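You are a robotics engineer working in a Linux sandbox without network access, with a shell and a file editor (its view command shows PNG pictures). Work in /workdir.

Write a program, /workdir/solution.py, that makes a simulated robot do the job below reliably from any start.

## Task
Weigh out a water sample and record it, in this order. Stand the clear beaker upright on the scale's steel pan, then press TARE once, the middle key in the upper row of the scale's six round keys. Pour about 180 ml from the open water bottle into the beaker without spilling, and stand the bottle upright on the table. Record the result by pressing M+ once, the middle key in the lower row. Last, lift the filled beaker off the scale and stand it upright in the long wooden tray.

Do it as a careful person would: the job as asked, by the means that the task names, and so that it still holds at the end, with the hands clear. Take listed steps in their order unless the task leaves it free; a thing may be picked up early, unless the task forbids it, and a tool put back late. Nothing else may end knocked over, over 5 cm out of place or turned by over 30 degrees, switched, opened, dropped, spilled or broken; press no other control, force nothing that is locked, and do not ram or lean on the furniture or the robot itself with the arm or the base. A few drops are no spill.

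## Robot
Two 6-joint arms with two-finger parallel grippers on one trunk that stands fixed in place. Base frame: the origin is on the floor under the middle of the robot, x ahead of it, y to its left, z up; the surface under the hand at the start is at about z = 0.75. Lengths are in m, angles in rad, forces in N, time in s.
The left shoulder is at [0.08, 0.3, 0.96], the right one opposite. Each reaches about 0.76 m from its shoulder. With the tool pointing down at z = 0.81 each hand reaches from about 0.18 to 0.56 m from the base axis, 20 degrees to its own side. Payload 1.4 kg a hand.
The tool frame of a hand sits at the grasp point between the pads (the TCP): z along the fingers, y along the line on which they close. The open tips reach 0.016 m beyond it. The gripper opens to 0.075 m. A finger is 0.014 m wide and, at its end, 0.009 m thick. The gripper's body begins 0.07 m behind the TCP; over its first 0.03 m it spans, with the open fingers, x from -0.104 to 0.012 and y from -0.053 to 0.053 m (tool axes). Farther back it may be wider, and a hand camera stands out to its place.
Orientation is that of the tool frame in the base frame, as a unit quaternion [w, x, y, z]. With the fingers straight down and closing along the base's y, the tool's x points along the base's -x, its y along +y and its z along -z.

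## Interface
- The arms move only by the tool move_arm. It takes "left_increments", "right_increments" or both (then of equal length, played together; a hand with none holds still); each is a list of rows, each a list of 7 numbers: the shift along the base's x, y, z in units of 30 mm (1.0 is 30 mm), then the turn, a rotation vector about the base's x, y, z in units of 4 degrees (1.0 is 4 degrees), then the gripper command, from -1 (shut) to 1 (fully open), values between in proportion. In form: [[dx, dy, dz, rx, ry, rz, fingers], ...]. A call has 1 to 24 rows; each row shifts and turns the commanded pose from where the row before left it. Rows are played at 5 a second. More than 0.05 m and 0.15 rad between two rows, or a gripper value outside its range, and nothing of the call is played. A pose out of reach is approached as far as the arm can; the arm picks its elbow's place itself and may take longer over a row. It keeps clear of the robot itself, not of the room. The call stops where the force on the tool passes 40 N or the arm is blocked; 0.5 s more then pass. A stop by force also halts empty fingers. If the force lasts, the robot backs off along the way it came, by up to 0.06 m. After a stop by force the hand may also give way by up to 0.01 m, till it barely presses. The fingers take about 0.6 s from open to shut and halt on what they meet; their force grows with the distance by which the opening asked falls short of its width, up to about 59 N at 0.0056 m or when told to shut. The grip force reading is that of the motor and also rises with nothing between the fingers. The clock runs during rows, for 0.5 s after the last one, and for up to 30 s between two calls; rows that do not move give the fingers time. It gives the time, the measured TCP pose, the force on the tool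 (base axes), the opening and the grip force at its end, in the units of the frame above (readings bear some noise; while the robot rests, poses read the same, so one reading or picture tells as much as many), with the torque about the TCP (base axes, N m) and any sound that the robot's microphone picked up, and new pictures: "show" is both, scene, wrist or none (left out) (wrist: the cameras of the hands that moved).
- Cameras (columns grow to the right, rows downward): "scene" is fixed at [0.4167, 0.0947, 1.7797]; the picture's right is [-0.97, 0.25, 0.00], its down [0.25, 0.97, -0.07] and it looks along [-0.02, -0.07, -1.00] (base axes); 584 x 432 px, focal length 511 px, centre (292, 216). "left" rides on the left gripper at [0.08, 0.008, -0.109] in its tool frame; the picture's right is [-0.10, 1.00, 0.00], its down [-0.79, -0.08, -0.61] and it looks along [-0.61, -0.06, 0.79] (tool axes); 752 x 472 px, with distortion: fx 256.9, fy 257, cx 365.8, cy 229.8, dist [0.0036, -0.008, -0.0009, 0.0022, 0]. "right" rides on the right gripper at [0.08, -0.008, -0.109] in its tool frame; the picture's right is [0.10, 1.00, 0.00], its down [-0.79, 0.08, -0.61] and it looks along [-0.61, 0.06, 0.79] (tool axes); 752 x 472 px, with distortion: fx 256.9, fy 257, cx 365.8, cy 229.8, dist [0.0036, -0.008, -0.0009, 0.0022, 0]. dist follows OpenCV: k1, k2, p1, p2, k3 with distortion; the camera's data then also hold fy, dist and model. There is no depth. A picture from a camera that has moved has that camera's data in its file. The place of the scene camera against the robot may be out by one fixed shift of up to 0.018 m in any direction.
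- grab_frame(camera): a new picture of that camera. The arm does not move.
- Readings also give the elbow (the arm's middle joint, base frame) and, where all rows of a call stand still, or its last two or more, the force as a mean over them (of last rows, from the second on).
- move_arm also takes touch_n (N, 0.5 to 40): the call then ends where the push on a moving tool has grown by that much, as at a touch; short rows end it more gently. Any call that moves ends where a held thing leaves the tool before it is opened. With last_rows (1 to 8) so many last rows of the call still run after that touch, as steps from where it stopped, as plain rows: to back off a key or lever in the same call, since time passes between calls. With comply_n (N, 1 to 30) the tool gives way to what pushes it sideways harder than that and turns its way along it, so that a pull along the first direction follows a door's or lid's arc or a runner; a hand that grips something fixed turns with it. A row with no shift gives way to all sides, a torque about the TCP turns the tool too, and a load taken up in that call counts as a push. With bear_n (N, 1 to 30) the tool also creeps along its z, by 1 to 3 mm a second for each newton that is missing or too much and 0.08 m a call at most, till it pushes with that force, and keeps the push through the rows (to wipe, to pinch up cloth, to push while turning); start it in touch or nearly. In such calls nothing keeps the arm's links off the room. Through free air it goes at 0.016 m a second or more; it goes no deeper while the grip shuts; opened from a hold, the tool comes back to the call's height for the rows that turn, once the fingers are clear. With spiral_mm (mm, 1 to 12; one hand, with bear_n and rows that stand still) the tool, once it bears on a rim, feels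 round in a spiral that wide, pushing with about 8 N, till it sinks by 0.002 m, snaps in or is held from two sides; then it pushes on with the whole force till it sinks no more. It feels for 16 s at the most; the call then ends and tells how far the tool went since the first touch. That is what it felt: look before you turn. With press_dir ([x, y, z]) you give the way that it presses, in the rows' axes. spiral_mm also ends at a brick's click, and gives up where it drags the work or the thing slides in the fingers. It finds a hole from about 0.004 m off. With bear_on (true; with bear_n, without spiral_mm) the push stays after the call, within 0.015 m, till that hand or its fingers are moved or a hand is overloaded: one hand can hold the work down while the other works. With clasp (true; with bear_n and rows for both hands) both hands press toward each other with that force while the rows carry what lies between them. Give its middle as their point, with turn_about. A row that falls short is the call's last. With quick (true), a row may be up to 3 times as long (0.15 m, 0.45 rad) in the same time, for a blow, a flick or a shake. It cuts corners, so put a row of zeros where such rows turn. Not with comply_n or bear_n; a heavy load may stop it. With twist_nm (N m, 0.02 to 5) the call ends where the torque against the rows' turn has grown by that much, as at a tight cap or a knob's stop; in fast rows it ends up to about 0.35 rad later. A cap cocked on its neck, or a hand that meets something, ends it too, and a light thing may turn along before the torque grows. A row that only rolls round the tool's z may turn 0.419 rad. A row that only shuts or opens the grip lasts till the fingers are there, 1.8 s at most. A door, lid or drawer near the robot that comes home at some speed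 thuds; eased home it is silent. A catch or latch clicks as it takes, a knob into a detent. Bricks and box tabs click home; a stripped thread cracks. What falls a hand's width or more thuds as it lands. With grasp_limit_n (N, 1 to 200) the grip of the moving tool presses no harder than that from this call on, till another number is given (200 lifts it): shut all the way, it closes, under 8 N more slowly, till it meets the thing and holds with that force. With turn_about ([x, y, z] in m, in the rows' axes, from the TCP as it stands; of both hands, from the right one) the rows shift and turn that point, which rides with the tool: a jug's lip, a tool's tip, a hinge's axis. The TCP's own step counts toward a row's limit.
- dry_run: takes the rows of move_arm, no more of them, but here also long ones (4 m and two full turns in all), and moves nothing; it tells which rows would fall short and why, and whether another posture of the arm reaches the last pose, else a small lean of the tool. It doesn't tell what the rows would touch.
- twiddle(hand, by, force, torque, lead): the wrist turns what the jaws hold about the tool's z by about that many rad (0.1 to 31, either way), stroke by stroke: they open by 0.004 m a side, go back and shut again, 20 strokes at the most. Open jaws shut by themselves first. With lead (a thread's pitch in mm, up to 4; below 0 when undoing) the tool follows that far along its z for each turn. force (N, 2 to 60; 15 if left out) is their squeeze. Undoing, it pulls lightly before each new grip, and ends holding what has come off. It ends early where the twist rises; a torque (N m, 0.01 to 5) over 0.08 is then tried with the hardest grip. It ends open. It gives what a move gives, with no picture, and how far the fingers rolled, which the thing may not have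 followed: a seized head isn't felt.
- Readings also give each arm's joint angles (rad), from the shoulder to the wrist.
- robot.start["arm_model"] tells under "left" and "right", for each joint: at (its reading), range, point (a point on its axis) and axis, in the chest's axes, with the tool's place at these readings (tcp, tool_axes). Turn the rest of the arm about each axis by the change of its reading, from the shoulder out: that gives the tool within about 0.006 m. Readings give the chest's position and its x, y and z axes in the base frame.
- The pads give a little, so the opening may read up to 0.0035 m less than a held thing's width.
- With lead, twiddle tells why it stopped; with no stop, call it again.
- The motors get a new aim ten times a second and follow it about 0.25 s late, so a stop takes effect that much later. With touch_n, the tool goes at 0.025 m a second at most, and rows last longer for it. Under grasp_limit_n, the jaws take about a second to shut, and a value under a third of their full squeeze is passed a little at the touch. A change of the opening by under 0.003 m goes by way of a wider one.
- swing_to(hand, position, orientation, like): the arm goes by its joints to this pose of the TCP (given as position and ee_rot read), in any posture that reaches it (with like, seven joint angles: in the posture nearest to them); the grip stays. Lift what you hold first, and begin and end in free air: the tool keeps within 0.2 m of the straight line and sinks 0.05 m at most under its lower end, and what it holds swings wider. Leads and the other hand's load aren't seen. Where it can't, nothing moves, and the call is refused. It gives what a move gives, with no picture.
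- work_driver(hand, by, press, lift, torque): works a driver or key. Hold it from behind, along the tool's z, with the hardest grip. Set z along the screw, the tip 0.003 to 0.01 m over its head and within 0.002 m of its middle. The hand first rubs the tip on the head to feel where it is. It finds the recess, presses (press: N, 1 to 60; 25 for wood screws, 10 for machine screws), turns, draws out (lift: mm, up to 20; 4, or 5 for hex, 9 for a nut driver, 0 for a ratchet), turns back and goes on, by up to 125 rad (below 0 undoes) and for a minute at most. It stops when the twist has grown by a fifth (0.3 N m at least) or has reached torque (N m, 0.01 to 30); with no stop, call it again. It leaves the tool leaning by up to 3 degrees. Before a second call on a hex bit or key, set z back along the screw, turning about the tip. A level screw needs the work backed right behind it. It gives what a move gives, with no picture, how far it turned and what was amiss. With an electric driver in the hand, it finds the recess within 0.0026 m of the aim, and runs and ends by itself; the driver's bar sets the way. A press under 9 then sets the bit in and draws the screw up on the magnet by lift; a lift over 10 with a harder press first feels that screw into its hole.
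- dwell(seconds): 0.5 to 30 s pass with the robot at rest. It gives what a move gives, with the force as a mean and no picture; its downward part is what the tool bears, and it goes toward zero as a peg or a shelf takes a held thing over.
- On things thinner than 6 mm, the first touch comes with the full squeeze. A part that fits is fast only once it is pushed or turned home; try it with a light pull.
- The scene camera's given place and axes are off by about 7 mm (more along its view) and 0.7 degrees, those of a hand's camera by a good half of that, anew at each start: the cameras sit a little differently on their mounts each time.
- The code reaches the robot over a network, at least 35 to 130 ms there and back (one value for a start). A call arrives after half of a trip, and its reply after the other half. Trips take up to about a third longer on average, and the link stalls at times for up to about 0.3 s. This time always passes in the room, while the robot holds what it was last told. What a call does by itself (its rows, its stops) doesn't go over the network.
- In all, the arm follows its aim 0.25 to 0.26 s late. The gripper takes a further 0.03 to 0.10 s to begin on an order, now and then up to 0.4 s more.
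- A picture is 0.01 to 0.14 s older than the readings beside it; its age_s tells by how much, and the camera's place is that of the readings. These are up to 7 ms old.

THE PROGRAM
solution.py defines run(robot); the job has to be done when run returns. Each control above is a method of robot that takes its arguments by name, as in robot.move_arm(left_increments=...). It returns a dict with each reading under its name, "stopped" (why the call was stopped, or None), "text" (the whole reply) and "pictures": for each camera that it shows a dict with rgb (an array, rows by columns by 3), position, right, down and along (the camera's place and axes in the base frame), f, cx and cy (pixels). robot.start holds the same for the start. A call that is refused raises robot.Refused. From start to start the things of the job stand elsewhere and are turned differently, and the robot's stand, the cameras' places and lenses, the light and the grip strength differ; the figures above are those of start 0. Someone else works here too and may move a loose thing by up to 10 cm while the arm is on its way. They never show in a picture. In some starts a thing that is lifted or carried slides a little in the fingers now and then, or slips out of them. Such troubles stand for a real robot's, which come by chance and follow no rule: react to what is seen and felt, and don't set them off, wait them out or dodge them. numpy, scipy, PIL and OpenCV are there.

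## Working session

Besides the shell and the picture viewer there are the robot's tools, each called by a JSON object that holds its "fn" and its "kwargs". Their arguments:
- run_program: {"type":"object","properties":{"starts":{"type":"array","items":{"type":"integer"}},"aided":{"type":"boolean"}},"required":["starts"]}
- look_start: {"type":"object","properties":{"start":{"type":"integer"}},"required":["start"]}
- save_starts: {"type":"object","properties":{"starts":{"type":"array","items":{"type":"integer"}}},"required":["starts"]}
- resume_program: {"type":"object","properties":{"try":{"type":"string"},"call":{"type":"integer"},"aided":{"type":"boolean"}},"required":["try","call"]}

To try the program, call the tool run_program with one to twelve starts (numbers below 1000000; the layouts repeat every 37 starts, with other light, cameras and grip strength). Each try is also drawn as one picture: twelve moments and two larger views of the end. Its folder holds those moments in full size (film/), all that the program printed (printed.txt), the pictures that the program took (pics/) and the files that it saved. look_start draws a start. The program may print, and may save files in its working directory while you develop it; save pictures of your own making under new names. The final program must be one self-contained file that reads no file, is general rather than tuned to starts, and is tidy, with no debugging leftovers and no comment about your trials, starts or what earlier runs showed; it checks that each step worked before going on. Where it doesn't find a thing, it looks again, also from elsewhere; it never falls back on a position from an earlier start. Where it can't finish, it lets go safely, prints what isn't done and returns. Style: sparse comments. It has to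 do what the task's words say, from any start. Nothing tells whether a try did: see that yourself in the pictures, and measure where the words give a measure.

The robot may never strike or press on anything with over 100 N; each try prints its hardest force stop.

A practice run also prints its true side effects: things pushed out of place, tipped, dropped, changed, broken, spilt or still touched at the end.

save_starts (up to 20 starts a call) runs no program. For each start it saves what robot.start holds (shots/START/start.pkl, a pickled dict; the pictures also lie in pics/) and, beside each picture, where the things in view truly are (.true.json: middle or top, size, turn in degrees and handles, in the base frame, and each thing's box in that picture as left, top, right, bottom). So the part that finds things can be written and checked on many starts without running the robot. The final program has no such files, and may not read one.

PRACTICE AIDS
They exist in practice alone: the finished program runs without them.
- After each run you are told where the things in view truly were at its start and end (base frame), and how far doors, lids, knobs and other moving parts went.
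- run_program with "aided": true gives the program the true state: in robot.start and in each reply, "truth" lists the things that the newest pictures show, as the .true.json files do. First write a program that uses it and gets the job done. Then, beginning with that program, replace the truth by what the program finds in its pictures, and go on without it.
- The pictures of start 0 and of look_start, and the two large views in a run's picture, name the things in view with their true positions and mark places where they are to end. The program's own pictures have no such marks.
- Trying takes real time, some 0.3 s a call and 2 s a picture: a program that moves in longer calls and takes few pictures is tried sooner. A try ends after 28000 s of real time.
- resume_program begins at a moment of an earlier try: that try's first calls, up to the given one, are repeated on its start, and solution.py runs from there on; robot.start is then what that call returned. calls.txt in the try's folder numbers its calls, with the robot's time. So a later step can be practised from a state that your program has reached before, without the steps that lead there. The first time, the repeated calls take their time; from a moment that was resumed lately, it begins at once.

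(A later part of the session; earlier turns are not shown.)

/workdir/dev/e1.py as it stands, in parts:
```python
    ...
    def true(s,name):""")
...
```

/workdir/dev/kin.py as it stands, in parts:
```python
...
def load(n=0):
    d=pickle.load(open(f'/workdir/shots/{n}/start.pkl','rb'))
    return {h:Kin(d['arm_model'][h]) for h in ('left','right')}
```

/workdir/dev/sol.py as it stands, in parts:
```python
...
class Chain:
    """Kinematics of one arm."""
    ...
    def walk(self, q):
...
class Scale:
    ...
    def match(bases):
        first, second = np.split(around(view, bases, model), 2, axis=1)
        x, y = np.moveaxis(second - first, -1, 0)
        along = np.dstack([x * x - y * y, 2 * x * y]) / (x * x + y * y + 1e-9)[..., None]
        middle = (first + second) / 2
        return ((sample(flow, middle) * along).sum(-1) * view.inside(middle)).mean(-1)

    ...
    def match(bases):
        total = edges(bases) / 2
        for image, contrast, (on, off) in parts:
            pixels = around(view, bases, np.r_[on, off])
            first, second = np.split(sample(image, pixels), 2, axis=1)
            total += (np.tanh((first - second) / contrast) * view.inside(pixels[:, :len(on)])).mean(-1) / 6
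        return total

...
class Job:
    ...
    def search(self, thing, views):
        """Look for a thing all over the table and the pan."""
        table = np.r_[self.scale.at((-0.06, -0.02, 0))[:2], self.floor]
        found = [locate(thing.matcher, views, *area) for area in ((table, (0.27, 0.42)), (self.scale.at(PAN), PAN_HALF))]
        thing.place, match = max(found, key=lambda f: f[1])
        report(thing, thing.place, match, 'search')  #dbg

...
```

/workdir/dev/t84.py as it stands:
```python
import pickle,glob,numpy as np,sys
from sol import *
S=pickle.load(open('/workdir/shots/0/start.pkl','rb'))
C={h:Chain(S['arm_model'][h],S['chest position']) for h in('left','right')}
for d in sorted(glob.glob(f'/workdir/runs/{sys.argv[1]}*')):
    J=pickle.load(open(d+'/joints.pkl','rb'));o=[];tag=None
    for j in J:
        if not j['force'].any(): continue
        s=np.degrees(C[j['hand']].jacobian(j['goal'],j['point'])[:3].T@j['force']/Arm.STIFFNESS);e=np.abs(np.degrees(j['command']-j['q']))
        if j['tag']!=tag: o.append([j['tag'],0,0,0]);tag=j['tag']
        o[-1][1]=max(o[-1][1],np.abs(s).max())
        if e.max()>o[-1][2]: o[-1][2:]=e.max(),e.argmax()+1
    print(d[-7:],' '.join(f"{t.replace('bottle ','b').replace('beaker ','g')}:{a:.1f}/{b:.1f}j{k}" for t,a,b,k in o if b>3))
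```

```bash
cd /workdir/dev; cat > t85.py <<'E'
import sys, pickle, glob, re, numpy as np
from sol import *
np.set_printoptions(precision=3, suppress=True, linewidth=220)
st = pickle.load(open('../shots/0/start.pkl','rb'))
ch = Chain(st['arm_model']['left'], st['chest position'])
for d in sorted(glob.glob(f'../runs/{sys.argv[1]}*')):
    try: J = pickle.load(open(d+'/joints.pkl','rb'))
    except FileNotFoundError: continue
    lines = {int(m.group(1)): l for l in open(d+'/out.txt') if (m:=re.match(r'\[(\d+) \d+s\]    l ', l))}
    print(d)
    for j in J:
        if j['hand']!='left': continue
        T,p,a = ch.walk(j['q'])
        l = lines.get(j['n'],'')
        lean = re.search(r'the left (\w+) leant on something, up to (\d+)', l)
        if p[:,1].max()>float(sys.argv[3]) and j['n']<int(sys.argv[2]):
            print('  ',j['n'], f"{j['tag']:15}", f"{'LEAN '+lean.group(2) if lean else '':8}", 'q', np.degrees(j['q']).round(0), 'j1err', np.degrees(j['q'][0]-j['goal'][0]).round(1), 'elbow', p[2], 'p3', p[3], 'p4', p[4])
E
python t85.py 024 57 0.41 | cut -c1-200| head -100; grep -h leant ../runs/007_start0/out.txt ../runs/014_start9/out.txt ../runs/015_start5/out.txt ../runs/019_start54/out.txt | cut -c1-200 | head -20
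```

```text
../runs/024_start55
   42 bottle lift              q [-19.  24. 103. -24.  48. -17.] j1err 0.0 elbow [0.182 0.341 1.201] p3 [0.401 0.414 1.1  ] p4 [0.478 0.44  1.121]
   44 bottle down              q [-19.  40. 111. -46.  47. -18.] j1err 0.1 elbow [0.24  0.36  1.162] p3 [0.402 0.415 0.977] p4 [0.48  0.441 0.996]
   45 bottle down              q [-19.  43. 111. -50.  47. -17.] j1err 0.0 elbow [0.251 0.364 1.152] p3 [0.403 0.415 0.957] p4 [0.48  0.441 0.977]
   46 bottle down              q [-19.  44. 111. -51.  47. -17.] j1err -0.0 elbow [0.253 0.365 1.15 ] p3 [0.403 0.416 0.954] p4 [0.48  0.442 0.974]
   47 bottle down              q [-19.  44. 111. -51.  47. -17.] j1err 0.0 elbow [0.252 0.365 1.15 ] p3 [0.403 0.415 0.954] p4 [0.48  0.441 0.975]
   48 bottle down              q [-19.  44. 111. -51.  47. -17.] j1err 0.1 elbow [0.252 0.365 1.15 ] p3 [0.403 0.415 0.955] p4 [0.48  0.441 0.975]
   49 bottle stage 3  LEAN 12  q [-22.  41. 123. -65.  41. -13.] j1err 3.6 elbow [0.238 0.37  1.161] p3 [0.356 0.417 0.943] p4 [0.43  0.446 0.97 ]
   51 let go          LEAN 9   q [-22.  41. 123. -65.  41. -13.] j1err 3.5 elbow [0.238 0.37  1.161] p3 [0.356 0.417 0.943] p4 [0.43  0.446 0.97 ]
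   52 let go          LEAN 9   q [-21.  41. 123. -65.  41. -13.] j1err 0.6 elbow [0.239 0.369 1.16 ] p3 [0.357 0.414 0.942] p4 [0.431 0.442 0.97 ]
   53 let go                   q [-21.  41. 123. -65.  41. -13.] j1err 0.6 elbow [0.239 0.369 1.16 ] p3 [0.357 0.414 0.942] p4 [0.431 0.442 0.97 ]
   54 withdraw        LEAN 15  q [-23.  33. 130. -61.  38. -17.] j1err 4.0 elbow [0.212 0.364 1.18 ] p3 [0.328 0.414 0.962] p4 [0.403 0.446 0.984]
   55 withdraw        LEAN 32  q [-22.  21. 128. -24.  43. -29.] j1err 2.3 elbow [0.167 0.343 1.206] p3 [0.332 0.409 1.028] p4 [0.409 0.44  1.018]
../runs/024_start57
   40 bottle lift              q [-16.  28.  90.   1.  54. -21.] j1err 0.5 elbow [0.197 0.338 1.194] p3 [0.432 0.404 1.132] p4 [0.513 0.427 1.131]
   41 bottle lift              q [-16.  29.  89.   2.  54. -20.] j1err -0.1 elbow [0.2   0.341 1.192] p3 [0.436 0.409 1.133] p4 [0.516 0.433 1.132]
   43 bottle down              q [-16.  40. 100. -21.  54. -20.] j1err -0.1 elbow [0.242 0.353 1.162] p3 [0.437 0.41  1.012] p4 [0.517 0.434 1.01 ]
   44 bottle down              q [-16.  43. 101. -25.  54. -20.] j1err -0.2 elbow [0.252 0.356 1.153] p3 [0.437 0.411 0.99 ] p4 [0.518 0.434 0.988]
   45 bottle down              q [-16.  43. 101. -26.  54. -20.] j1err -0.2 elbow [0.253 0.357 1.152] p3 [0.437 0.41  0.987] p4 [0.517 0.434 0.986]
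   46 bottle down              q [-16.  43. 101. -26.  54. -20.] j1err 0.0 elbow [0.253 0.356 1.152] p3 [0.437 0.41  0.988] p4 [0.517 0.434 0.987]
   47 bottle down              q [-16.  43. 101. -26.  54. -20.] j1err 0.0 elbow [0.252 0.356 1.152] p3 [0.436 0.41  0.988] p4 [0.517 0.434 0.987]
   48 bottle stage 3  LEAN 18  q [-20.  42. 120. -59.  44. -12.] j1err 4.0 elbow [0.245 0.367 1.156] p3 [0.37  0.412 0.942] p4 [0.446 0.44  0.964]
   50 let go          LEAN 12  q [-20.  42. 120. -59.  44. -12.] j1err 4.1 elbow [0.245 0.367 1.156] p3 [0.37  0.412 0.942] p4 [0.447 0.44  0.964]
   51 let go          LEAN 12  q [-19.  42. 120. -59.  44. -12.] j1err 0.5 elbow [0.245 0.365 1.156] p3 [0.371 0.409 0.942] p4 [0.447 0.436 0.964]
   52 let go                   q [-19.  42. 120. -59.  44. -12.] j1err 0.4 elbow [0.245 0.365 1.156] p3 [0.371 0.41  0.942] p4 [0.447 0.437 0.964]
   53 withdraw        LEAN 15  q [-21.  34. 128. -55.  41. -16.] j1err 3.8 elbow [0.218 0.361 1.178] p3 [0.34  0.409 0.962] p4 [0.417 0.439 0.978]
   54 withdraw        LEAN 32  q [-20.  25. 126. -27.  45. -25.] j1err 2.2 elbow [0.182 0.345 1.2  ] p3 [0.343 0.405 1.014] p4 [0.421 0.434 1.005]
   56 let go                   q [-20.  25. 126. -27.  45. -25.] j1err 0.2 elbow [0.182 0.345 1.2  ] p3 [0.343 0.404 1.014] p4 [0.421 0.433 1.005]
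../runs/024_start58
   41 bottle lift     LEAN 5   q [-17.  26.  95.  -9.  53. -14.] j1err 0.3 elbow [0.191 0.34  1.196] p3 [0.421 0.411 1.119] p4 [0.501 0.435 1.127]
   43 bottle down     LEAN 6   q [-17.  39. 103. -27.  54. -16.] j1err 0.3 elbow [0.239 0.354 1.164] p3 [0.428 0.411 1.007] p4 [0.508 0.435 1.011]
   44 bottle down              q [-17.  42. 104. -31.  54. -16.] j1err 0.3 elbow [0.249 0.357 1.155] p3 [0.428 0.411 0.986] p4 [0.508 0.435 0.99 ]
   45 bottle down              q [-17.  42. 104. -32.  54. -16.] j1err 0.2 elbow [0.25  0.357 1.155] p3 [0.427 0.411 0.983] p4 [0.507 0.435 0.987]
   46 bottle down              q [-17.  42. 104. -31.  54. -16.] j1err 0.0 elbow [0.25  0.357 1.155] p3 [0.427 0.411 0.984] p4 [0.507 0.435 0.988]
   47 bottle down              q [-17.  42. 104. -31.  54. -16.] j1err 0.1 elbow [0.25  0.357 1.155] p3 [0.427 0.411 0.984] p4 [0.507 0.435 0.988]
   48 bottle stage 3  LEAN 14  q [-20.  42. 121. -61.  44.  -8.] j1err 3.9 elbow [0.244 0.368 1.157] p3 [0.367 0.413 0.941] p4 [0.442 0.441 0.965]
   50 let go          LEAN 11  q [-20.  42. 121. -61.  44.  -8.] j1err 3.9 elbow [0.244 0.368 1.157] p3 [0.367 0.413 0.941] p4 [0.442 0.441 0.965]
   51 let go          LEAN 11  q [-20.  42. 121. -61.  44.  -8.] j1err 0.5 elbow [0.245 0.366 1.157] p3 [0.368 0.41  0.941] p4 [0.443 0.437 0.965]
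   52 let go                   q [-20.  42. 121. -61.  44.  -8.] j1err 0.5 elbow [0.245 0.366 1.157] p3 [0.368 0.41  0.941] p4 [0.443 0.437 0.965]
   53 withdraw        LEAN 14  q [-22.  35. 129. -58.  41. -12.] j1err 3.9 elbow [0.218 0.362 1.177] p3 [0.338 0.41  0.961] p4 [0.414 0.44  0.979]
   54 withdraw        LEAN 33  q [-20.  20. 122.  -9.  48. -26.] j1err 2.7 elbow [0.164 0.338 1.208] p3 [0.349 0.406 1.05 ] p4 [0.425 0.433 1.029]
   56 let go                   q [-20.  20. 122. -10.  48. -26.] j1err 0.0 elbow [0.164 0.338 1.208] p3 [0.349 0.405 1.05 ] p4 [0.425 0.433 1.028]
../runs/024_start59
   40 bottle lift              q [-22.  32.  94. -13.  46. -14.] j1err 1.7 elbow [0.207 0.359 1.185] p3 [0.424 0.446 1.091] p4 [0.502 0.477 1.099]
   41 bottle lift     LEAN 7   q [-23.  34.  90. -11.  43. -15.] j1err 0.6 elbow [0.214 0.365 1.179] p3 [0.432 0.457 1.091] p4 [0.509 0.49  1.099]
   43 bottle down     LEAN 8   q [-23.  48.  97. -33.  43. -15.] j1err 0.4 elbow [0.258 0.385 1.137] p3 [0.433 0.459 0.971] p4 [0.51  0.492 0.979]
   44 bottle down     LEAN 5   q [-23.  51.  97. -36.  43. -15.] j1err 0.4 elbow [0.266 0.388 1.127] p3 [0.432 0.459 0.951] p4 [0.509 0.492 0.959]
   45 bottle down              q [-23.  51.  97. -36.  42. -16.] j1err 0.4 elbow [0.267 0.389 1.126] p3 [0.433 0.459 0.949] p4 [0.509 0.492 0.958]
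   46 bottle down              q [-23.  51.  97. -36.  42. -16.] j1err 0.2 elbow [0.267 0.388 1.126] p3 [0.433 0.458 0.949] p4 [0.51  0.491 0.958]
   47 bottle down              q [-23.  51.  97. -36.  42. -16.] j1err 0.1 elbow [0.267 0.388 1.126] p3 [0.433 0.459 0.949] p4 [0.51  0.491 0.958]
   48 bottle stage 3  LEAN 11  q [-26.  47. 109. -48.  37. -13.] j1err 3.3 elbow [0.253 0.392 1.139] p3 [0.391 0.459 0.939] p4 [0.465 0.494 0.953]
   50 let go          LEAN 10  q [-26.  47. 109. -48.  37. -13.] j1err 3.3 elbow [0.252 0.392 1.14 ] p3 [0.391 0.458 0.939] p4 [0.465 0.494 0.954]
   51 let go          LEAN 9   q [-25.  47. 109. -48.  37. -13.] j1err 0.3 elbow [0.253 0.391 1.139] p3 [0.391 0.457 0.939] p4 [0.466 0.492 0.953]
   52 let go                   q [-25.  47. 109. -48.  37. -13.] j1err 0.3 elbow [0.253 0.391 1.139] p3 [0.391 0.457 0.939] p4 [0.466 0.492 0.953]
   53 withdraw        LEAN 13  q [-27.  40. 117. -44.  35. -17.] j1err 3.6 elbow [0.23  0.386 1.161] p3 [0.363 0.454 0.958] p4 [0.438 0.492 0.965]
   54 withdraw        LEAN 30  q [-26.  30. 114.  -6.  38. -28.] j1err 2.2 elbow [0.195 0.366 1.189] p3 [0.37  0.451 1.029] p4 [0.442 0.486 1.001]
   56 let go                   q [-26.  30. 114.  -7.  38. -28.] j1err 0.1 elbow [0.195 0.366 1.189] p3 [0.371 0.45  1.029] p4 [0.442 0.485 1.002]
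../runs/024_start60
   41 bottle lift     LEAN 6   q [-17.  37.  84. -14.  49. -10.] j1err 0.4 elbow [0.232 0.352 1.17 ] p3 [0.462 0.422 1.094] p4 [0.541 0.446 1.109]
   43 bottle down     LEAN 7   q [-17.  50.  92. -35.  49. -10.] j1err 0.3 elbow [0.273 0.365 1.129] p3 [0.462 0.422 0.973] p4 [0.541 0.446 0.989]
   44 bottle down     LEAN 6   q [-17.  53.  92. -38.  48. -10.] j1err 0.3 elbow [0.281 0.367 1.118] p3 [0.463 0.423 0.953] p4 [0.542 0.447 0.969]
   45 bottle down     LEAN 4   q [-17.  54.  92. -38.  48. -10.] j1err 0.2 elbow [0.282 0.368 1.117] p3 [0.463 0.423 0.95 ] p4 [0.542 0.447 0.966]
   46 bottle down              q [-17.  53.  92. -38.  48. -10.] j1err 0.1 elbow [0.282 0.367 1.117] p3 [0.463 0.422 0.951] p4 [0.542 0.446 0.967]
   47 bottle down              q [-17.  53.  92. -38.  48. -10.] j1err 0.2 elbow [0.282 0.367 1.117] p3 [0.463 0.422 0.951] p4 [0.542 0.446 0.967]
   48 bottle stage 3  LEAN 9   q [-19.  49. 107. -53.  43.  -8.] j1err 2.9 elbow [0.266 0.371 1.135] p3 [0.414 0.423 0.937] p4 [0.491 0.45  0.96 ]
   50 let go          LEAN 8   q [-19.  49. 107. -53.  43.  -8.] j1err 2.9 elbow [0.266 0.371 1.135] p3 [0.414 0.423 0.937] p4 [0.491 0.45  0.96 ]
   51 let go          LEAN 8   q [-19.  49. 107. -52.  43.  -8.] j1err 0.3 elbow [0.266 0.37  1.135] p3 [0.415 0.421 0.937] p4 [0.491 0.447 0.96 ]
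   52 let go                   q [-19.  49. 107. -52.  43.  -8.] j1err 0.3 elbow [0.266 0.37  1.135] p3 [0.415 0.421 0.937] p4 [0.491 0.447 0.96 ]
   53 withdraw        LEAN 11  q [-20.  41. 116. -50.  39.  -9.] j1err 3.3 elbow [0.241 0.367 1.159] p3 [0.382 0.419 0.957] p4 [0.46  0.448 0.974]
   54 withdraw        LEAN 22  q [-19.  30. 112. -15.  43. -19.] j1err 2.0 elbow [0.202 0.35  1.189] p3 [0.39  0.416 1.035] p4 [0.469 0.444 1.023]
   56 let go                   q [-19.  30. 112. -15.  43. -19.] j1err 0.1 elbow [0.202 0.35  1.19 ] p3 [0.391 0.415 1.036] p4 [0.469 0.443 1.024]
../runs/024_start61
   41 bottle lift              q [-17.  21. 102.   0.  53. -19.] j1err 0.3 elbow [0.168 0.333 1.207] p3 [0.396 0.404 1.127] p4 [0.476 0.429 1.121]
   42 bottle lift              q [-17.  21. 101.   0.  53. -19.] j1err 0.1 elbow [0.168 0.334 1.207] p3 [0.397 0.406 1.129] p4 [0.477 0.431 1.123]
   44 bottle down              q [-18.  34. 113. -24.  53. -19.] j1err -0.0 elbow [0.219 0.35  1.179] p3 [0.396 0.406 1.008] p4 [0.476 0.431 1.002]
   45 bottle down              q [-18.  37. 113. -29.  53. -19.] j1err -0.1 elbow [0.23  0.354 1.171] p3 [0.396 0.406 0.989] p4 [0.476 0.432 0.983]
   46 bottle down              q [-18.  37. 113. -29.  53. -18.] j1err -0.1 elbow [0.231 0.354 1.17 ] p3 [0.396 0.406 0.987] p4 [0.476 0.432 0.982]
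   47 bottle down              q [-18.  37. 113. -29.  53. -18.] j1err 0.0 elbow [0.231 0.354 1.17 ] p3 [0.397 0.406 0.988] p4 [0.477 0.432 0.983]
   48 bottle down              q [-18.  37. 113. -29.  53. -18.] j1err 0.0 elbow [0.231 0.354 1.17 ] p3 [0.397 0.406 0.988] p4 [0.477 0.432 0.982]
   49 bottle stage 3  LEAN 18  q [-22.  38. 129. -62.  42.  -9.] j1err 4.1 elbow [0.229 0.368 1.168] p3 [0.334 0.409 0.942] p4 [0.41 0.44 0.96]
   51 let go          LEAN 13  q [-22.  38. 129. -62.  42.  -9.] j1err 4.1 elbow [0.229 0.368 1.168] p3 [0.334 0.409 0.942] p4 [0.41 0.44 0.96]
   52 let go          LEAN 13  q [-21.  38. 129. -62.  42.  -9.] j1err 0.4 elbow [0.23  0.366 1.168] p3 [0.335 0.407 0.942] p4 [0.411 0.437 0.96 ]
   53 let go                   q [-21.  38. 129. -62.  42.  -9.] j1err 0.4 elbow [0.23  0.367 1.168] p3 [0.335 0.407 0.942] p4 [0.411 0.437 0.96 ]
   54 withdraw        LEAN 15  q [-23.  30. 137. -54.  36. -13.] j1err 4.5 elbow [0.199 0.359 1.189] p3 [0.305 0.405 0.965] p4 [0.382 0.438 0.973]
   55 withdraw        LEAN 30  q [-22.  16. 133.  -9.  40. -25.] j1err 2.4 elbow [0.147 0.336 1.213] p3 [0.311 0.403 1.033] p4 [0.382 0.432 1.001]
../runs/024_start62
   40 bottle lift              q [-19.  25.  96.   8.  49. -26.] j1err 0.2 elbow [0.185 0.342 1.199] p3 [0.414 0.42  1.125] p4 [0.492 0.446 1.11 ]
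   42 bottle down     LEAN 5   q [-19.  38. 106. -16.  49. -26.] j1err 0.1 elbow [0.232 0.358 1.169] p3 [0.414 0.42  1.005] p4 [0.492 0.447 0.989]
   43 bottle down              q [-19.  41. 107. -20.  49. -26.] j1err 0.1 elbow [0.242 0.362 1.16 ] p3 [0.414 0.42  0.985] p4 [0.492 0.447 0.971]
   44 bottle down              q [-19.  41. 107. -21.  49. -25.] j1err 0.1 elbow [0.242 0.362 1.16 ] p3 [0.413 0.42  0.984] p4 [0.491 0.447 0.97 ]
   45 bottle down              q [-19.  41. 107. -21.  49. -26.] j1err 0.0 elbow [0.242 0.362 1.16 ] p3 [0.413 0.42  0.984] p4 [0.491 0.447 0.97 ]
   46 bottle down              q [-19.  41. 107. -21.  49. -26.] j1err 0.0 elbow [0.242 0.362 1.16 ] p3 [0.413 0.42  0.984] p4 [0.492 0.447 0.97 ]
   47 bottle stage 3  LEAN 19  q [-22.  40. 125. -54.  37. -17.] j1err 4.7 elbow [0.236 0.372 1.162] p3 [0.348 0.418 0.941] p4 [0.425 0.449 0.951]
   49 let go          LEAN 14  q [-22.  40. 125. -54.  37. -17.] j1err 4.7 elbow [0.236 0.372 1.162] p3 [0.348 0.418 0.941] p4 [0.425 0.449 0.951]
   50 let go          LEAN 14  q [-22.  40. 124. -54.  37. -17.] j1err 0.3 elbow [0.237 0.371 1.161] p3 [0.35  0.417 0.941] p4 [0.428 0.448 0.951]
   51 let go                   q [-22.  40. 125. -54.  37. -17.] j1err 0.3 elbow [0.237 0.371 1.161] p3 [0.35  0.417 0.941] p4 [0.427 0.448 0.951]
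   52 withdraw        LEAN 17  q [-23.  33. 132. -49.  34. -21.] j1err 4.4 elbow [0.209 0.364 1.182] p3 [0.322 0.413 0.962] p4 [0.398 0.447 0.965]
   53 withdraw        LEAN 31  q [-23.  20. 129. -10.  37. -32.] j1err 2.4 elbow [0.16  0.342 1.209] p3 [0.325 0.41  1.03 ] p4 [0.397 0.441 1.001]
   55 let go                   q [-23.  20. 129. -10.  36. -32.] j1err 0.1 elbow [0.16  0.342 1.209] p3 [0.325 0.41  1.03 ] p4 [0.397 0.44  1.   ]
   56 let go                   q [-23.  20. 129. -10.  36. -32.] j1err 0.1 elbow [0.16  0.341 1.209] p3 [0.325 0.41  1.03 ] p4 [0.397 0.44  1.   ]
[131 176s]    l 24 at [ 239  434 1013] err [ 118.  -104.8    9.3] [ -1.4 -11.   -1.9] gap 0.0251 F [2.5, -8.4, -6.0] the left forearm leant on something, up to 24 N stops so far: 1 stopped in row 17 (
[50 105s]    l 5 at [541 399 844] err [1.4 1.  2.7] [ 0.4 -0.1 -0.1] gap 0.0744 F [-3.7, 0.6, 2.9] the left forearm leant on something, up to 5 N
[119 206s]    l 9 at [632 419 973] err [ -1.9  -6.2 -10.2] [-0.6  1.2 -0.5] gap 0.0587 F [-3.5, -3.7, -8.3] the left forearm leant on something, up to 10 N
[122 212s]    l 18 at [522 277 966] err [1.2 1.  1. ] [ 0.  -0.1  0.2] gap 0.0589 F [3.6, -0.1, -5.1] the left forearm leant on something, up to 5 N
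[139 233s]    l 9 at [ 510  394 1012] err [ 0.7 -0.4 -2.7] [ 0.2  0.1 -0.1] gap 0.0749 F [-3.7, -1.4, -2.5] the left forearm leant on something, up to 5 N
[141 238s]    l 5 at [ 439  401 1015] err [  3.7 -15.1  -3.2] [-0.   0.3 -2. ] gap 0.0749 F [6.4, -4.0, 1.0] the left forearm leant on something, up to 9 N
[143 241s]    l 5 at [461 400 982] err [ 27.4 -16.8  35.8] [ 4.  -7.2 -4.1] gap 0.0749 F [6.3, -10.6, 5.4] the left forearm leant on something, up to 23 N
[145 245s]    l 8 at [498 396 908] err [ 15.4 -10.4  22.5] [ 2.  -4.9 -2.3] gap 0.0749 F [-0.8, -5.5, 6.1] the left forearm leant on something, up to 27 N
[147 248s]    l 7 at [519 392 844] err [-1.6 -1.5 -1.5] [-0.3  0.1 -0.1] gap 0.0749 F [-2.1, 0.5, 4.0] the left forearm leant on something, up to 13 N
```

```bash
cd /workdir/dev; python t84.py 019; python t84.py 024 | cut -c1-150; python t85.py 019 400 0.405 | cut -c1-170 | head -90; diff src_v15/90_job.py src/90_job.py
```

```text
start45 blift:4.7/4.5j4 bdown:4.7/5.2j4 blift:5.4/5.0j4 tilt:4.1/3.4j4 pour:3.3/3.1j5 untilt:3.1/3.7j4 bdown:3.1/3.5j4 glift:2.8/4.0j4 gdown:2.8/4.1j4
start47 blift:5.1/4.7j4 bdown:5.0/4.8j4 blift:5.4/4.4j4 tilt:4.0/3.4j4 pour:3.3/3.0j4 untilt:3.2/3.7j4 bdown:3.2/3.8j4 glift:3.1/3.9j4 gdown:3.1/4.0j4
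start48 blift:4.7/4.0j4 bdown:4.7/4.9j4 blift:5.4/4.6j4 tilt:4.4/4.2j4 pour:3.9/3.2j4 untilt:3.2/4.0j4 bdown:3.2/3.7j4 glift:3.0/4.0j4 gdown:3.0/3.6j4
start49 blift:4.9/4.0j4 bdown:4.9/5.3j4 blift:5.6/4.8j4 tilt:4.3/3.5j4 untilt:3.3/3.2j4 bdown:3.3/3.4j4
start51 blift:4.6/4.2j4 bdown:4.6/4.7j4 blift:5.3/4.9j4 tilt:4.3/3.5j4 pour:3.7/3.6j4 untilt:3.2/3.5j4 bdown:3.2/3.5j4 glift:3.1/3.9j4 gdown:3.1/3.4j4
start53 blift:4.8/3.9j4 bdown:4.8/4.9j4 blift:5.5/4.5j4 tilt:4.3/3.4j4 pour:3.5/3.1j4 untilt:3.3/3.6j4 bdown:3.3/3.4j4 glift:2.7/3.5j4 gdown:2.7/3.2j4
start54 blift:4.8/4.2j4 bdown:4.8/4.9j4 blift:4.9/3.3j4 let go:4.9/3.3j4 bdown:4.9/5.1j4 blift:4.9/4.7j4 tilt:4.2/3.1j4 pour:3.4/3.1j4 untilt:3.2/4.5j4 bdown:3.2/3.9j4 glift:2.7/3.5j4 gdown:2.7/3.6j4
start55 blift:5.6/4.4j4 bdown:5.6/9.2j4 let go:5.6/6.6j4
start55 blift:4.7/3.8j4 bdown:4.6/4.6j4
start57 blift:4.6/3.4j4 bdown:4.1/4.1j4
start58 blift:5.0/4.4j4 bdown:4.2/4.4j4
start59 blift:3.9/3.8j4 bdown:3.9/3.1j4
start60 blift:4.4/3.8j4 bdown:4.4/4.1j4
start61 blift:4.5/4.5j4 bdown:3.9/4.2j4
start62 blift:3.9/4.2j4 bdown:3.4/4.8j4
start64 blift:4.4/4.1j4 bdown:4.4/5.0j4
../runs/019_start45
   118 bottle lift              q [-17.  28. 103. -27.  53.  -9.] j1err 0.2 elbow [0.198 0.343 1.193] p3 [0.412 0.41  1.076] p4 [0.49  0.434 1.097]
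../runs/019_start47
   120 bottle lift              q [-15.  40.  86. -22.  56.  -6.] j1err 0.1 elbow [0.243 0.349 1.162] p3 [0.469 0.409 1.067] p4 [0.547 0.43  1.087]
../runs/019_start48
   40 bottle lift              q [-17.  26.  95.  -7.  73.  -6.] j1err -0.0 elbow [0.189 0.34  1.197] p3 [0.419 0.412 1.123] p4 [0.499 0.438 1.129]
   42 bottle down              q [-18.  39. 106. -30.  73.  -6.] j1err -0.1 elbow [0.237 0.356 1.166] p3 [0.419 0.413 1.001] p4 [0.499 0.438 1.007]
   43 bottle down              q [-17.  42. 106. -35.  73.  -6.] j1err -0.1 elbow [0.246 0.358 1.157] p3 [0.42  0.413 0.982] p4 [0.499 0.438 0.989]
   44 bottle down              q [-17.  42. 106. -35.  73.  -6.] j1err -0.1 elbow [0.247 0.359 1.157] p3 [0.419 0.413 0.98 ] p4 [0.498 0.438 0.987]
   45 bottle down              q [-17.  42. 106. -35.  73.  -6.] j1err 0.1 elbow [0.247 0.358 1.157] p3 [0.419 0.412 0.981] p4 [0.499 0.437 0.988]
   46 bottle down              q [-17.  42. 106. -35.  73.  -6.] j1err 0.1 elbow [0.247 0.358 1.157] p3 [0.419 0.412 0.981] p4 [0.499 0.438 0.988]
   47 bottle stage 3           q [-21.  41. 128. -69.  67.  -3.] j1err 0.2 elbow [0.239 0.37  1.16 ] p3 [0.339 0.409 0.932] p4 [0.413 0.438 0.959]
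   49 bottle in                q [-20.  42. 123. -67.  68.  -3.] j1err -0.0 elbow [0.246 0.369 1.155] p3 [0.358 0.411 0.932] p4 [0.432 0.439 0.96 ]
   50 bottle in                q [-20.  43. 123. -66.  68.  -2.] j1err -0.0 elbow [0.247 0.37  1.153] p3 [0.358 0.411 0.931] p4 [0.433 0.439 0.958]
   51 bottle in                q [-19.  47. 113. -61.  69.  -2.] j1err -0.1 elbow [0.261 0.368 1.141] p3 [0.395 0.414 0.931] p4 [0.47  0.439 0.959]
   53 bottle in                q [-19.  47. 113. -60.  70.  -2.] j1err 0.2 elbow [0.261 0.367 1.141] p3 [0.396 0.412 0.932] p4 [0.471 0.437 0.959]
   118 bottle lift              q [-19.  43. 113. -57.  69.  -2.] j1err 0.1 elbow [0.248 0.365 1.155] p3 [0.394 0.415 0.956] p4 [0.469 0.441 0.983]
   120 bottle lift              q [-25.  31.  99. -26.  46.  -9.] j1err -0.0 elbow [0.202 0.365 1.186] p3 [0.408 0.459 1.075] p4 [0.482 0.493 1.096]
   181 untilt                   q [-18.  25. 110. -34.  71.  -2.] j1err 0.0 elbow [0.184 0.341 1.2  ] p3 [0.389 0.408 1.071] p4 [0.465 0.434 1.096]
   183 bottle down              q [-18.  43. 115. -58.  71.  -2.] j1err -0.0 elbow [0.25  0.363 1.153] p3 [0.39  0.409 0.948] p4 [0.465 0.434 0.974]
   184 bottle down              q [-18.  46. 114. -62.  71.  -2.] j1err -0.0 elbow [0.26  0.366 1.142] p3 [0.391 0.409 0.931] p4 [0.466 0.434 0.959]
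   185 bottle down              q [-18.  47. 114. -62.  71.  -2.] j1err -0.0 elbow [0.261 0.366 1.141] p3 [0.391 0.409 0.929] p4 [0.466 0.434 0.957]
   186 bottle down              q [-18.  46. 114. -62.  71.  -2.] j1err 0.0 elbow [0.261 0.366 1.142] p3 [0.391 0.409 0.93 ] p4 [0.466 0.434 0.958]
   187 bottle down              q [-18.  46. 114. -62.  71.  -2.] j1err 0.0 elbow [0.261 0.366 1.142] p3 [0.391 0.409 0.93 ] p4 [0.466 0.434 0.958]
   188 withdraw                 q [-20.  37. 127. -64.  70.  -2.] j1err 0.3 elbow [0.227 0.361 1.172] p3 [0.347 0.404 0.954] p4 [0.422 0.431 0.981]
   189 withdraw                 q [-19.  16.  90.  24.  75. -11.] j1err 0.2 elbow [0.149 0.331 1.213] p3 [0.387 0.413 1.204] p4 [0.465 0.44  1.187]
   190 withdraw                 q [-22.   7.  97.  37.  75. -15.] j1err -0.0 elbow [0.109 0.32  1.222] p3 [0.343 0.414 1.221] p4 [0.415 0.444 1.189]
../runs/019_start49
   116 bottle lift              q [-18.  27. 107. -34.  52. -10.] j1err 0.1 elbow [0.191 0.344 1.196] p3 [0.399 0.413 1.072] p4 [0.475 0.438 1.099]
../runs/019_start51
   40 bottle lift              q [-16.  29.  91.  -3.  76.  -7.] j1err -0.1 elbow [0.2   0.34  1.192] p3 [0.433 0.407 1.123] p4 [0.514 0.431 1.124]
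   42 bottle down              q [-16.  41. 102. -26.  76.  -6.] j1err -0.2 elbow [0.245 0.353 1.16 ] p3 [0.433 0.408 1.001] p4 [0.514 0.431 1.002]
   43 bottle down              q [-16.  44. 102. -30.  77.  -6.] j1err -0.2 elbow [0.254 0.356 1.151] p3 [0.434 0.407 0.981] p4 [0.514 0.43  0.984]
   44 bottle down              q [-16.  44. 103. -30.  77.  -6.] j1err -0.1 elbow [0.255 0.356 1.151] p3 [0.433 0.407 0.98 ] p4 [0.514 0.43  0.982]
   45 bottle down              q [-16.  44. 103. -30.  77.  -6.] j1err -0.0 elbow [0.254 0.356 1.151] p3 [0.433 0.407 0.98 ] p4 [0.513 0.43  0.983]
   46 bottle down              q [-16.  44. 103. -30.  77.  -6.] j1err -0.0 elbow [0.254 0.356 1.151] p3 [0.433 0.407 0.98 ] p4 [0.513 0.43  0.983]
   47 bottle stage 3           q [-20.  41. 126. -64.  70.  -4.] j1err -0.1 elbow [0.243 0.366 1.158] p3 [0.35  0.405 0.933] p4 [0.426 0.433 0.956]
   49 bottle in                q [-19.  45. 120. -63.  71.  -3.] j1err -0.1 elbow [0.254 0.367 1.148] p3 [0.372 0.407 0.928] p4 [0.448 0.433 0.952]
   50 bottle in                q [-17.  49. 110. -57.  72.  -3.] j1err -0.3 elbow [0.269 0.366 1.134] p3 [0.408 0.409 0.928] p4 [0.485 0.434 0.952]
   52 bottle in                q [-17.  49. 109. -57.  73.  -3.] j1err 0.1 elbow [0.269 0.364 1.133] p3 [0.409 0.407 0.928] p4 [0.486 0.431 0.951]
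   115 bottle lift              q [-17.  44. 110. -53.  73.  -3.] j1err 0.2 elbow [0.256 0.36  1.148] p3 [0.408 0.407 0.953] p4 [0.485 0.431 0.976]
   117 bottle lift              q [-23.  33.  96. -24.  48.  -9.] j1err -0.0 elbow [0.212 0.365 1.18 ] p3 [0.422 0.454 1.072] p4 [0.497 0.486 1.091]
   178 untilt                   q [-17.  28. 107. -33.  73.  -3.] j1err -0.0 elbow [0.196 0.341 1.194] p3 [0.404 0.405 1.066] p4 [0.481 0.428 1.089]
   180 bottle down              q [-17.  45. 111. -55.  73.  -3.] j1err -0.1 elbow [0.259 0.361 1.145] p3 [0.404 0.406 0.944] p4 [0.481 0.429 0.967]
   181 bottle down              q [-17.  49. 110. -59.  73.  -3.] j1err -0.1 elbow [0.269 0.364 1.133] p3 [0.406 0.406 0.925] p4 [0.482 0.429 0.95 ]
   182 bottle down              q [-17.  49. 110. -59.  73.  -3.] j1err -0.1 elbow [0.27  0.365 1.132] p3 [0.405 0.406 0.923] p4 [0.482 0.43  0.948]
   183 bottle down              q [-17.  49. 111. -59.  73.  -3.] j1err 0.1 elbow [0.27  0.364 1.133] p3 [0.405 0.405 0.923] p4 [0.481 0.428 0.949]
   184 bottle down              q [-17.  49. 111. -59.  73.  -3.] j1err 0.1 elbow [0.27  0.364 1.133] p3 [0.405 0.405 0.923] p4 [0.481 0.429 0.949]
   185 withdraw                 q [-19.  39. 123. -61.  71.  -3.] j1err 0.2 elbow [0.237 0.361 1.164] p3 [0.36  0.403 0.948] p4 [0.436 0.429 0.972]
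   186 withdraw                 q [-18.  19.  86.  28.  76. -12.] j1err 0.0 elbow [0.159 0.332 1.21 ] p3 [0.399 0.41  1.205] p4 [0.476 0.436 1.184]
   187 withdraw                 q [-21.   9.  95.  39.  77. -17.] j1err 0.1 elbow [0.117 0.322 1.221] p3 [0.353 0.412 1.219] p4 [0.424 0.439 1.184]
../runs/019_start53
   117 bottle lift              q [-18.  28. 104. -31.  53.  -7.] j1err 0.0 elbow [0.198 0.344 1.192] p3 [0.41  0.411 1.072] p4 [0.486 0.435 1.096]
../runs/019_start54
   48 bottle stage 3           q [-24.  37. 137. -71.  52.  -4.] j1err 0.0 elbow [0.222 0.371 1.172] p3 [0.301 0.406 0.935] p4 [0.375 0.438 0.957]
   50 bottle in                q [-22.  39. 134. -72.  53.  -4.] j1err -0.0 elbow [0.234 0.37  1.164] p3 [0.315 0.403 0.927] p4 [0.389 0.433 0.951]
   51 bottle in                q [-22.  39. 134. -72.  54.  -4.] j1err 0.2 elbow [0.234 0.369 1.164] p3 [0.316 0.402 0.928] p4 [0.391 0.432 0.952]
   52 bottle in                q [-19.  42. 126. -67.  56.  -3.] j1err -0.2 elbow [0.247 0.364 1.156] p3 [0.35  0.399 0.928] p4 [0.426 0.425 0.954]
   54 bottle in                q [-18.  42. 126. -67.  57.  -3.] j1err 0.3 elbow [0.247 0.363 1.155] p3 [0.351 0.397 0.928] p4 [0.427 0.423 0.953]
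   128 bottle lift              q [-18.  37. 125. -64.  56.  -3.] j1err 0.3 elbow [0.23  0.356 1.171] p3 [0.354 0.398 0.955] p4 [0.429 0.423 0.982]
   130 let go                   q [-18.  37. 125. -63.  56.  -3.] j1err 0.3 elbow [0.23  0.356 1.171] p3 [0.354 0.398 0.955] p4 [0.429 0.423 0.982]
   131 bottle down              q [-18.  37. 125. -64.  56.  -3.] j1err 0.3 elbow [0.231 0.357 1.17 ] p3 [0.354 0.398 0.954] p4 [0.429 0.423 0.981]
   132 bottle down              q [-19.  41. 125. -71.  55.  -2.] j1err 0.3 elbow [0.243 0.361 1.16 ] p3 [0.356 0.399 0.937] p4 [0.429 0.423 0.971]
   133 bottle down              q [-19.  41. 125. -71.  55.  -2.] j1err 0.3 elbow [0.244 0.361 1.159] p3 [0.356 0.399 0.936] p4 [0.429 0.423 0.969]
   134 bottle down              q [-19.  41. 125. -72.  55.  -1.] j1err -0.1 elbow [0.243 0.362 1.159] p3 [0.356 0.399 0.937] p4 [0.429 0.424 0.971]
   135 bottle down              q [-19.  41. 125. -71.  55.  -1.] j1err -0.0 elbow [0.243 0.361 1.159] p3 [0.356 0.399 0.937] p4 [0.429 0.424 0.971]
   136 bottle down              q [-19.  41. 124. -71.  55.  -1.] j1err 0.0 elbow [0.243 0.361 1.159] p3 [0.357 0.399 0.937] p4 [0.43  0.424 0.971]
   137 bottle down              q [-19.  41. 124. -71.  55.  -1.] j1err -0.0 elbow [0.243 0.361 1.159] p3 [0.357 0.399 0.937] p4 [0.43  0.424 0.971]
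   138 withdraw                 q [-23.  32. 134. -71.  51.  -2.] j1err -0.0 elbow [0.206 0.361 1.185] p3 [0.315 0.406 0.961] p4 [0.386 0.436 0.995]
   139 withdraw        LEAN 5   q [-20.  11.  95.  29.  63. -21.] j1err 0.1 elbow [0.126 0.324 1.219] p3 [0.363 0.41  1.207] p4 [0.438 0.438 1.182]
   141 bottle stage 0  LEAN 9   q [-23.   4.  97.  45.  66. -28.] j1err 2.4 elbow [0.097 0.315 1.223] p3 [0.33  0.412 1.234] p4 [0.398 0.44  1.194]
   143 bottle stage 1  LEAN 23  q [-26.  -3. 125.   4.  55. -26.] j1err 4.1 elbow [0.067 0.303 1.224] p3 [0.283 0.407 1.145] p4 [0.358 0.443 1.134]
   145 bottle stage 2  LEAN 27  q [-24.  13. 134. -32.  53. -16.] j1err 2.0 elbow [0.134 0.334 1.217] p3 [0.299 0.409 1.041] p4 [0.375 0.443 1.044]
   147 bottle stage 3  LEAN 13  q [-24.  37. 137. -72.  51.  -4.] j1err 0.0 elbow [0.223 0.374 1.171] p3 [0.3   0.408 0.933] p4 [0.373 0.441 0.956]
   149 bottle in                q [-22.  39. 133. -71.  53.  -4.] j1err -0.3 elbow [0.234 0.371 1.164] p3 [0.317 0.405 0.928] p4 [0.392 0.435 0.952]
   150 bottle in                q [-18.  42. 125. -66.  57.  -3.] j1err 0.1 elbow [0.248 0.362 1.155] p3 [0.355 0.398 0.929] p4 [0.431 0.423 0.954]
   152 bottle in                q [-18.  42. 125. -65.  57.  -3.] j1err 0.2 elbow [0.248 0.362 1.155] p3 [0.355 0.397 0.929] p4 [0.432 0.423 0.953]
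   160 bottle lift              q [-18.  38. 125. -61.  58.  -3.] j1err 0.1 elbow [0.232 0.357 1.169] p3 [0.355 0.397 0.953] p4 [0.432 0.423 0.976]
   162 bottle lift              q [-20.  20. 117. -34.  51.  -5.] j1err 0.2 elbow [0.163 0.337 1.208] p3 [0.363 0.409 1.072] p4 [0.439 0.436 1.094]
../runs/019_start55
12c12
< PRESS_POINT = np.array([0.005, 0.001, 0.016])
---
> PRESS_POINT = np.array([0.0055, 0.006, 0.015])  # The corner of the shut fingers that meets a key first.
14a15
> PARK_HEADING = -25  # A hand turned aside shortens the bottle's lever on the wrist.
152c153
<         moved = self.follow_up(self.beaker, self.right.look(), 0.12) > 0.018
---
>         moved = self.follow_up(self.beaker, self.right.look(), 0.12) > 0.022
303c304
<     def bottle_plans(self, lifts):
---
>     def bottle_plans(self, lifts, headings):
306c307
<                 for heading in (0, -15, -30, -45, -60):
---
>                 for heading in headings:
321c322
<         self.carry(self.left, self.over_pan(park), self.scale.heading)
---
>         self.carry(self.left, self.over_pan(park), self.scale.heading + PARK_HEADING)
328c329
<             self.grasp(arm, bottle, self.bottle_plans((75, 70, 65)))
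---
>             self.grasp(arm, bottle, self.bottle_plans((75, 70, 65), (0, -15, -30, -45, -60)))
333c334
<         self.grasp(arm, bottle, self.bottle_plans((80, 75)), first_stage)
---
>         self.grasp(arm, bottle, self.bottle_plans((80, 75), self.scale.heading + PARK_HEADING + np.array([0, -10, 5])), first_stage)
387c388
<         arm, normal, lead = self.right, self.scale.panel[:3, 2], np.zeros(3)
---
>         arm, normal, lead = self.right, self.scale.panel[:3, 2], 0.0015 * X
```

```bash
cd /workdir/dev; python - <<'E'
import json,glob
for s in (0,3,9,2):
    T={t['name']:t for g in glob.glob(f'../shots/{s}/pics/*.true.json') for t in json.load(open(g))['things']}
    for n in ('bench scale','steel scale pan','work table','water bottle'):
        if n in T: print(s,{k:v for k,v in T[n].items() if k!='box'})
print(list(T))
E
grep -n "" ../runs/019_start55/out.txt | sed -n 50,110p | cut -c1-220
```

```text
0 {'name': 'bench scale', 'centre': [0.588, 0.151, 0.802], 'size': [0.233, 0.289, 0.104], 'yaw': 0.0, 'tilt': 0, 'foot_top_z': [0.75, 0.854]}
0 {'name': 'steel scale pan', 'centre': [0.588, 0.177, 0.851], 'size': [0.214, 0.192, 0.013], 'yaw': 0.0, 'tilt': 0, 'foot_top_z': [0.844, 0.857]}
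0 {'name': 'work table', 'top': [0.807, -0.2, 0.75], 'size': [0.894, 1.28], 'yaw': 0.0}
0 {'name': 'water bottle', 'centre': [0.397, 0.014, 0.856], 'size': [0.064, 0.064, 0.213], 'yaw': 96.0, 'tilt': 0, 'foot_top_z': [0.75, 0.963]}
3 {'name': 'bench scale', 'centre': [0.588, 0.201, 0.802], 'size': [0.233, 0.289, 0.104], 'yaw': 0.0, 'tilt': 0, 'foot_top_z': [0.75, 0.854]}
3 {'name': 'steel scale pan', 'centre': [0.588, 0.227, 0.851], 'size': [0.214, 0.192, 0.013], 'yaw': 0.0, 'tilt': 0, 'foot_top_z': [0.844, 0.857]}
3 {'name': 'water bottle', 'centre': [0.421, 0.103, 0.856], 'size': [0.064, 0.064, 0.213], 'yaw': 91.0, 'tilt': 0, 'foot_top_z': [0.75, 0.963]}
9 {'name': 'bench scale', 'centre': [0.538, 0.151, 0.802], 'size': [0.233, 0.289, 0.104], 'yaw': 0.0, 'tilt': 0, 'foot_top_z': [0.75, 0.854]}
9 {'name': 'steel scale pan', 'centre': [0.538, 0.177, 0.851], 'size': [0.214, 0.192, 0.013], 'yaw': 0.0, 'tilt': 0, 'foot_top_z': [0.844, 0.857]}
9 {'name': 'work table', 'top': [0.757, -0.2, 0.75], 'size': [0.894, 1.28], 'yaw': 0.0}
9 {'name': 'water bottle', 'centre': [0.369, 0.045, 0.856], 'size': [0.064, 0.064, 0.213], 'yaw': -7.0, 'tilt': 0, 'foot_top_z': [0.75, 0.963]}
2 {'name': 'bench scale', 'centre': [0.638, 0.151, 0.802], 'size': [0.233, 0.289, 0.104], 'yaw': 0.0, 'tilt': 0, 'foot_top_z': [0.75, 0.854]}
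2 {'name': 'steel scale pan', 'centre': [0.638, 0.177, 0.851], 'size': [0.214, 0.192, 0.013], 'yaw': 0.0, 'tilt': 0, 'foot_top_z': [0.844, 0.857]}
2 {'name': 'work table', 'top': [0.857, -0.2, 0.75], 'size': [0.894, 1.28], 'yaw': 0.0}
2 {'name': 'water bottle', 'centre': [0.444, -0.088, 0.856], 'size': [0.064, 0.064, 0.213], 'yaw': -70.0, 'tilt': 0, 'foot_top_z': [0.75, 0.963]}
['lab beaker', 'weighing surface', 'tare key', 'water bottle', 'work table', 'memory plus key', 'weight tray', 'steel weighing bowl', 'scale power switch', 'wooden weight tray', 'steel scale pan', 'ballast tub', 'bench scale', 'soup spoon', 'zero key', 'yellow sample dish']
50:[39 89s]    l 9 at [485 -85 977] err [ 1.3 -0.9 -2.3] [-0.2 -0.1 -0.1] gap 0.061 F [1.7, -2.1, -6.4]
51:[40 89s] track 0.96 [0. 0. 0. 0. 0. 0.]
52:[40 89s] HELD bottle [484. -87. 881.] tilt 0 slide in tool [ 7.7 -3.2  4.3] fresh
53:[41 95s]    l 24 at [595 358 984] err [ -6.1 -25.6   4.5] [ 0.1 -1.  -0. ] gap 0.061 F [-6.3, -2.7, -4.0]
54:[42 97s]    l 5 at [602 384 985] err [ 0.4 -0.1  5.6] [ 0.3 -1.2 -0. ] gap 0.061 F [-4.7, -1.6, -4.4]
55:[43 97s] track 0.94 [0. 0. 0. 0. 0. 0.]
56:[43 97s] HELD bottle [599. 380. 893.] tilt 1 slide in tool [ 3.9 -4.8  2.1] fresh
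57:[43 97s] == bottle down
58:[44 101s]    l 13 at [591 382 841] err [-10.3  -2.4 -16.7] [-0.5  3.9 -0.2] gap 0.0608 F [0.9, 0.1, 1.7] stops so far: 1 stopped in row 13 (left hand): the arm was blocked; the commanded pose is now the measured one
59:[44 101s] SETBACK the left arm was stopped (stopped in row 13 (left hand): the arm was blocked; the commanded pose is now the measured one)
60:[44 101s] == let go
61:[45 103s]    l 6 at [591 381 841] err [23.6  4.4 41.2] [ 1.8 -8.2 -0.1] gap 0.0609 F [1.0, 0.3, -1.5] stops so far: 1
62:[46 107s]    l 14 at [587 380 967] err [  2.2  -0.3 -12.5] [-0.3  1.7 -0.3] gap 0.0609 F [0.5, -0.2, -1.8] stops so far: 2 stopped in row 14 (left hand): the arm was blocked; the commanded pose is now the measured one
63:[46 107s] SETBACK the left arm was stopped (stopped in row 14 (left hand): the arm was blocked; the commanded pose is now the measured one)
64:[46 107s] == let go
65:[47 108s]    l 6 at [585 380 962] err [16.7  3.  39.1] [ 1.7 -7.7 -0.2] gap 0.0609 F [0.9, -0.4, -1.7] stops so far: 2
66:[48 111s]    l 6 at [583 379 972] err [ 1.7 -0.2 -7.4] [-0.3  1.1 -0.3] gap 0.0609 F [0.0, 0.5, -1.8] stops so far: 3 stopped in row 6 (left hand): the arm was blocked; the commanded pose is now the measured one
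67:[48 111s] SETBACK the left arm was stopped (stopped in row 6 (left hand): the arm was blocked; the commanded pose is now the measured one)
68:[48 111s] == let go
69:[49 112s]    l 6 at [581 378 967] err [16.3  3.  39.2] [ 1.7 -7.7 -0.2] gap 0.0609 F [-0.4, 0.4, -1.9] stops so far: 3
70:[50 115s]    l 6 at [580 378 971] err [ 2.2  0.3 -8.7] [-0.   0.7 -0. ] gap 0.0609 F [1.0, -0.7, -1.8] stops so far: 4 stopped in row 6 (left hand): the arm was blocked; the commanded pose is now the measured one
71:[50 115s] SETBACK the left arm was stopped (stopped in row 6 (left hand): the arm was blocked; the commanded pose is now the measured one)
72:[50 115s] == let go
73:[51 116s]    l 6 at [578 377 966] err [16.2  2.8 39.5] [ 1.8 -7.8 -0. ] gap 0.0609 F [-0.2, -0.1, -1.9] stops so far: 4
74:[52 119s]    l 6 at [581 377 977] err [ 4.2 -0.1 -2.6] [-0.1  0.4 -0.2] gap 0.0609 F [0.1, 0.4, -1.5] stops so far: 5 stopped in row 6 (left hand): the arm was blocked; the commanded pose is now the measured one
75:[52 119s] SETBACK the left arm was stopped (stopped in row 6 (left hand): the arm was blocked; the commanded pose is now the measured one)
76:[52 119s] == let go
77:[53 120s]    l 6 at [580 376 975] err [16.9  3.1 41.7] [ 1.8 -8.  -0. ] gap 0.0609 F [0.0, 0.9, -2.5] stops so far: 5
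78:[54 123s]    l 6 at [582 377 973] err [ 3.   0.4 -6.5] [ 0.1  0.5 -0.2] gap 0.0609 F [0.1, 0.4, -1.6] stops so far: 6 stopped in row 6 (left hand): the arm was blocked; the commanded pose is now the measured one
79:[54 123s] SETBACK the left arm was stopped (stopped in row 6 (left hand): the arm was blocked; the commanded pose is now the measured one)
80:[54 123s] FAILED it went wrong too often Traceback (most recent call last):
81:  File "solution.py", line 1334, in run
82:    job.persist(*step)
83:    ~~~~~~~~~~~^^^^^^^
84:  File "solution.py", line 1072, in persist
85:    raise Failed("it went wrong too often")
86:<run_path>.Failed: it went wrong too often
87:
88:[54 123s] == let go
89:[55 125s]    l 6 at [580 376 969] err [16.5  2.6 40.4] [ 1.7 -7.9 -0.2] gap 0.0609 F [-0.1, -0.3, -2.1] stops so far: 6
90:[56 127s]    l 6 at [585 377 977] err [ 6.5  1.4 -2.8] [-0.1  0.2 -0.1] gap 0.0609 F [-0.2, -0.2, -1.1] stops so far: 7 stopped in row 6 (left hand): the arm was blocked; the commanded pose is now the measured one
91:[56 127s] == let go
92:[57 129s]    r 6 at [ 387 -308 1016] err [-1.3 -1.6  1. ] [ 0.1 -0.3  0.1] gap 0.0752 F [-0.1, -0.1, -0.1] stops so far: 7
93:[58 130s]    r 4 at [ 387 -308 1016] err [ 0.  -0.5  0. ] [ 0.   0.  -0.1] gap 0.0752 F [-0.5, 0.4, -1.2] stops so far: 7
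94:[59 132s]    r 5 at [ 388 -308 1016] err [ 0.1 -0.5  0. ] [ 0.   0.  -0.1] gap 0.0752 F [-0.8, 0.4, 0.5] stops so far: 7
95:[59 132s] == withdraw
96:[59 132s] cpu 57
```

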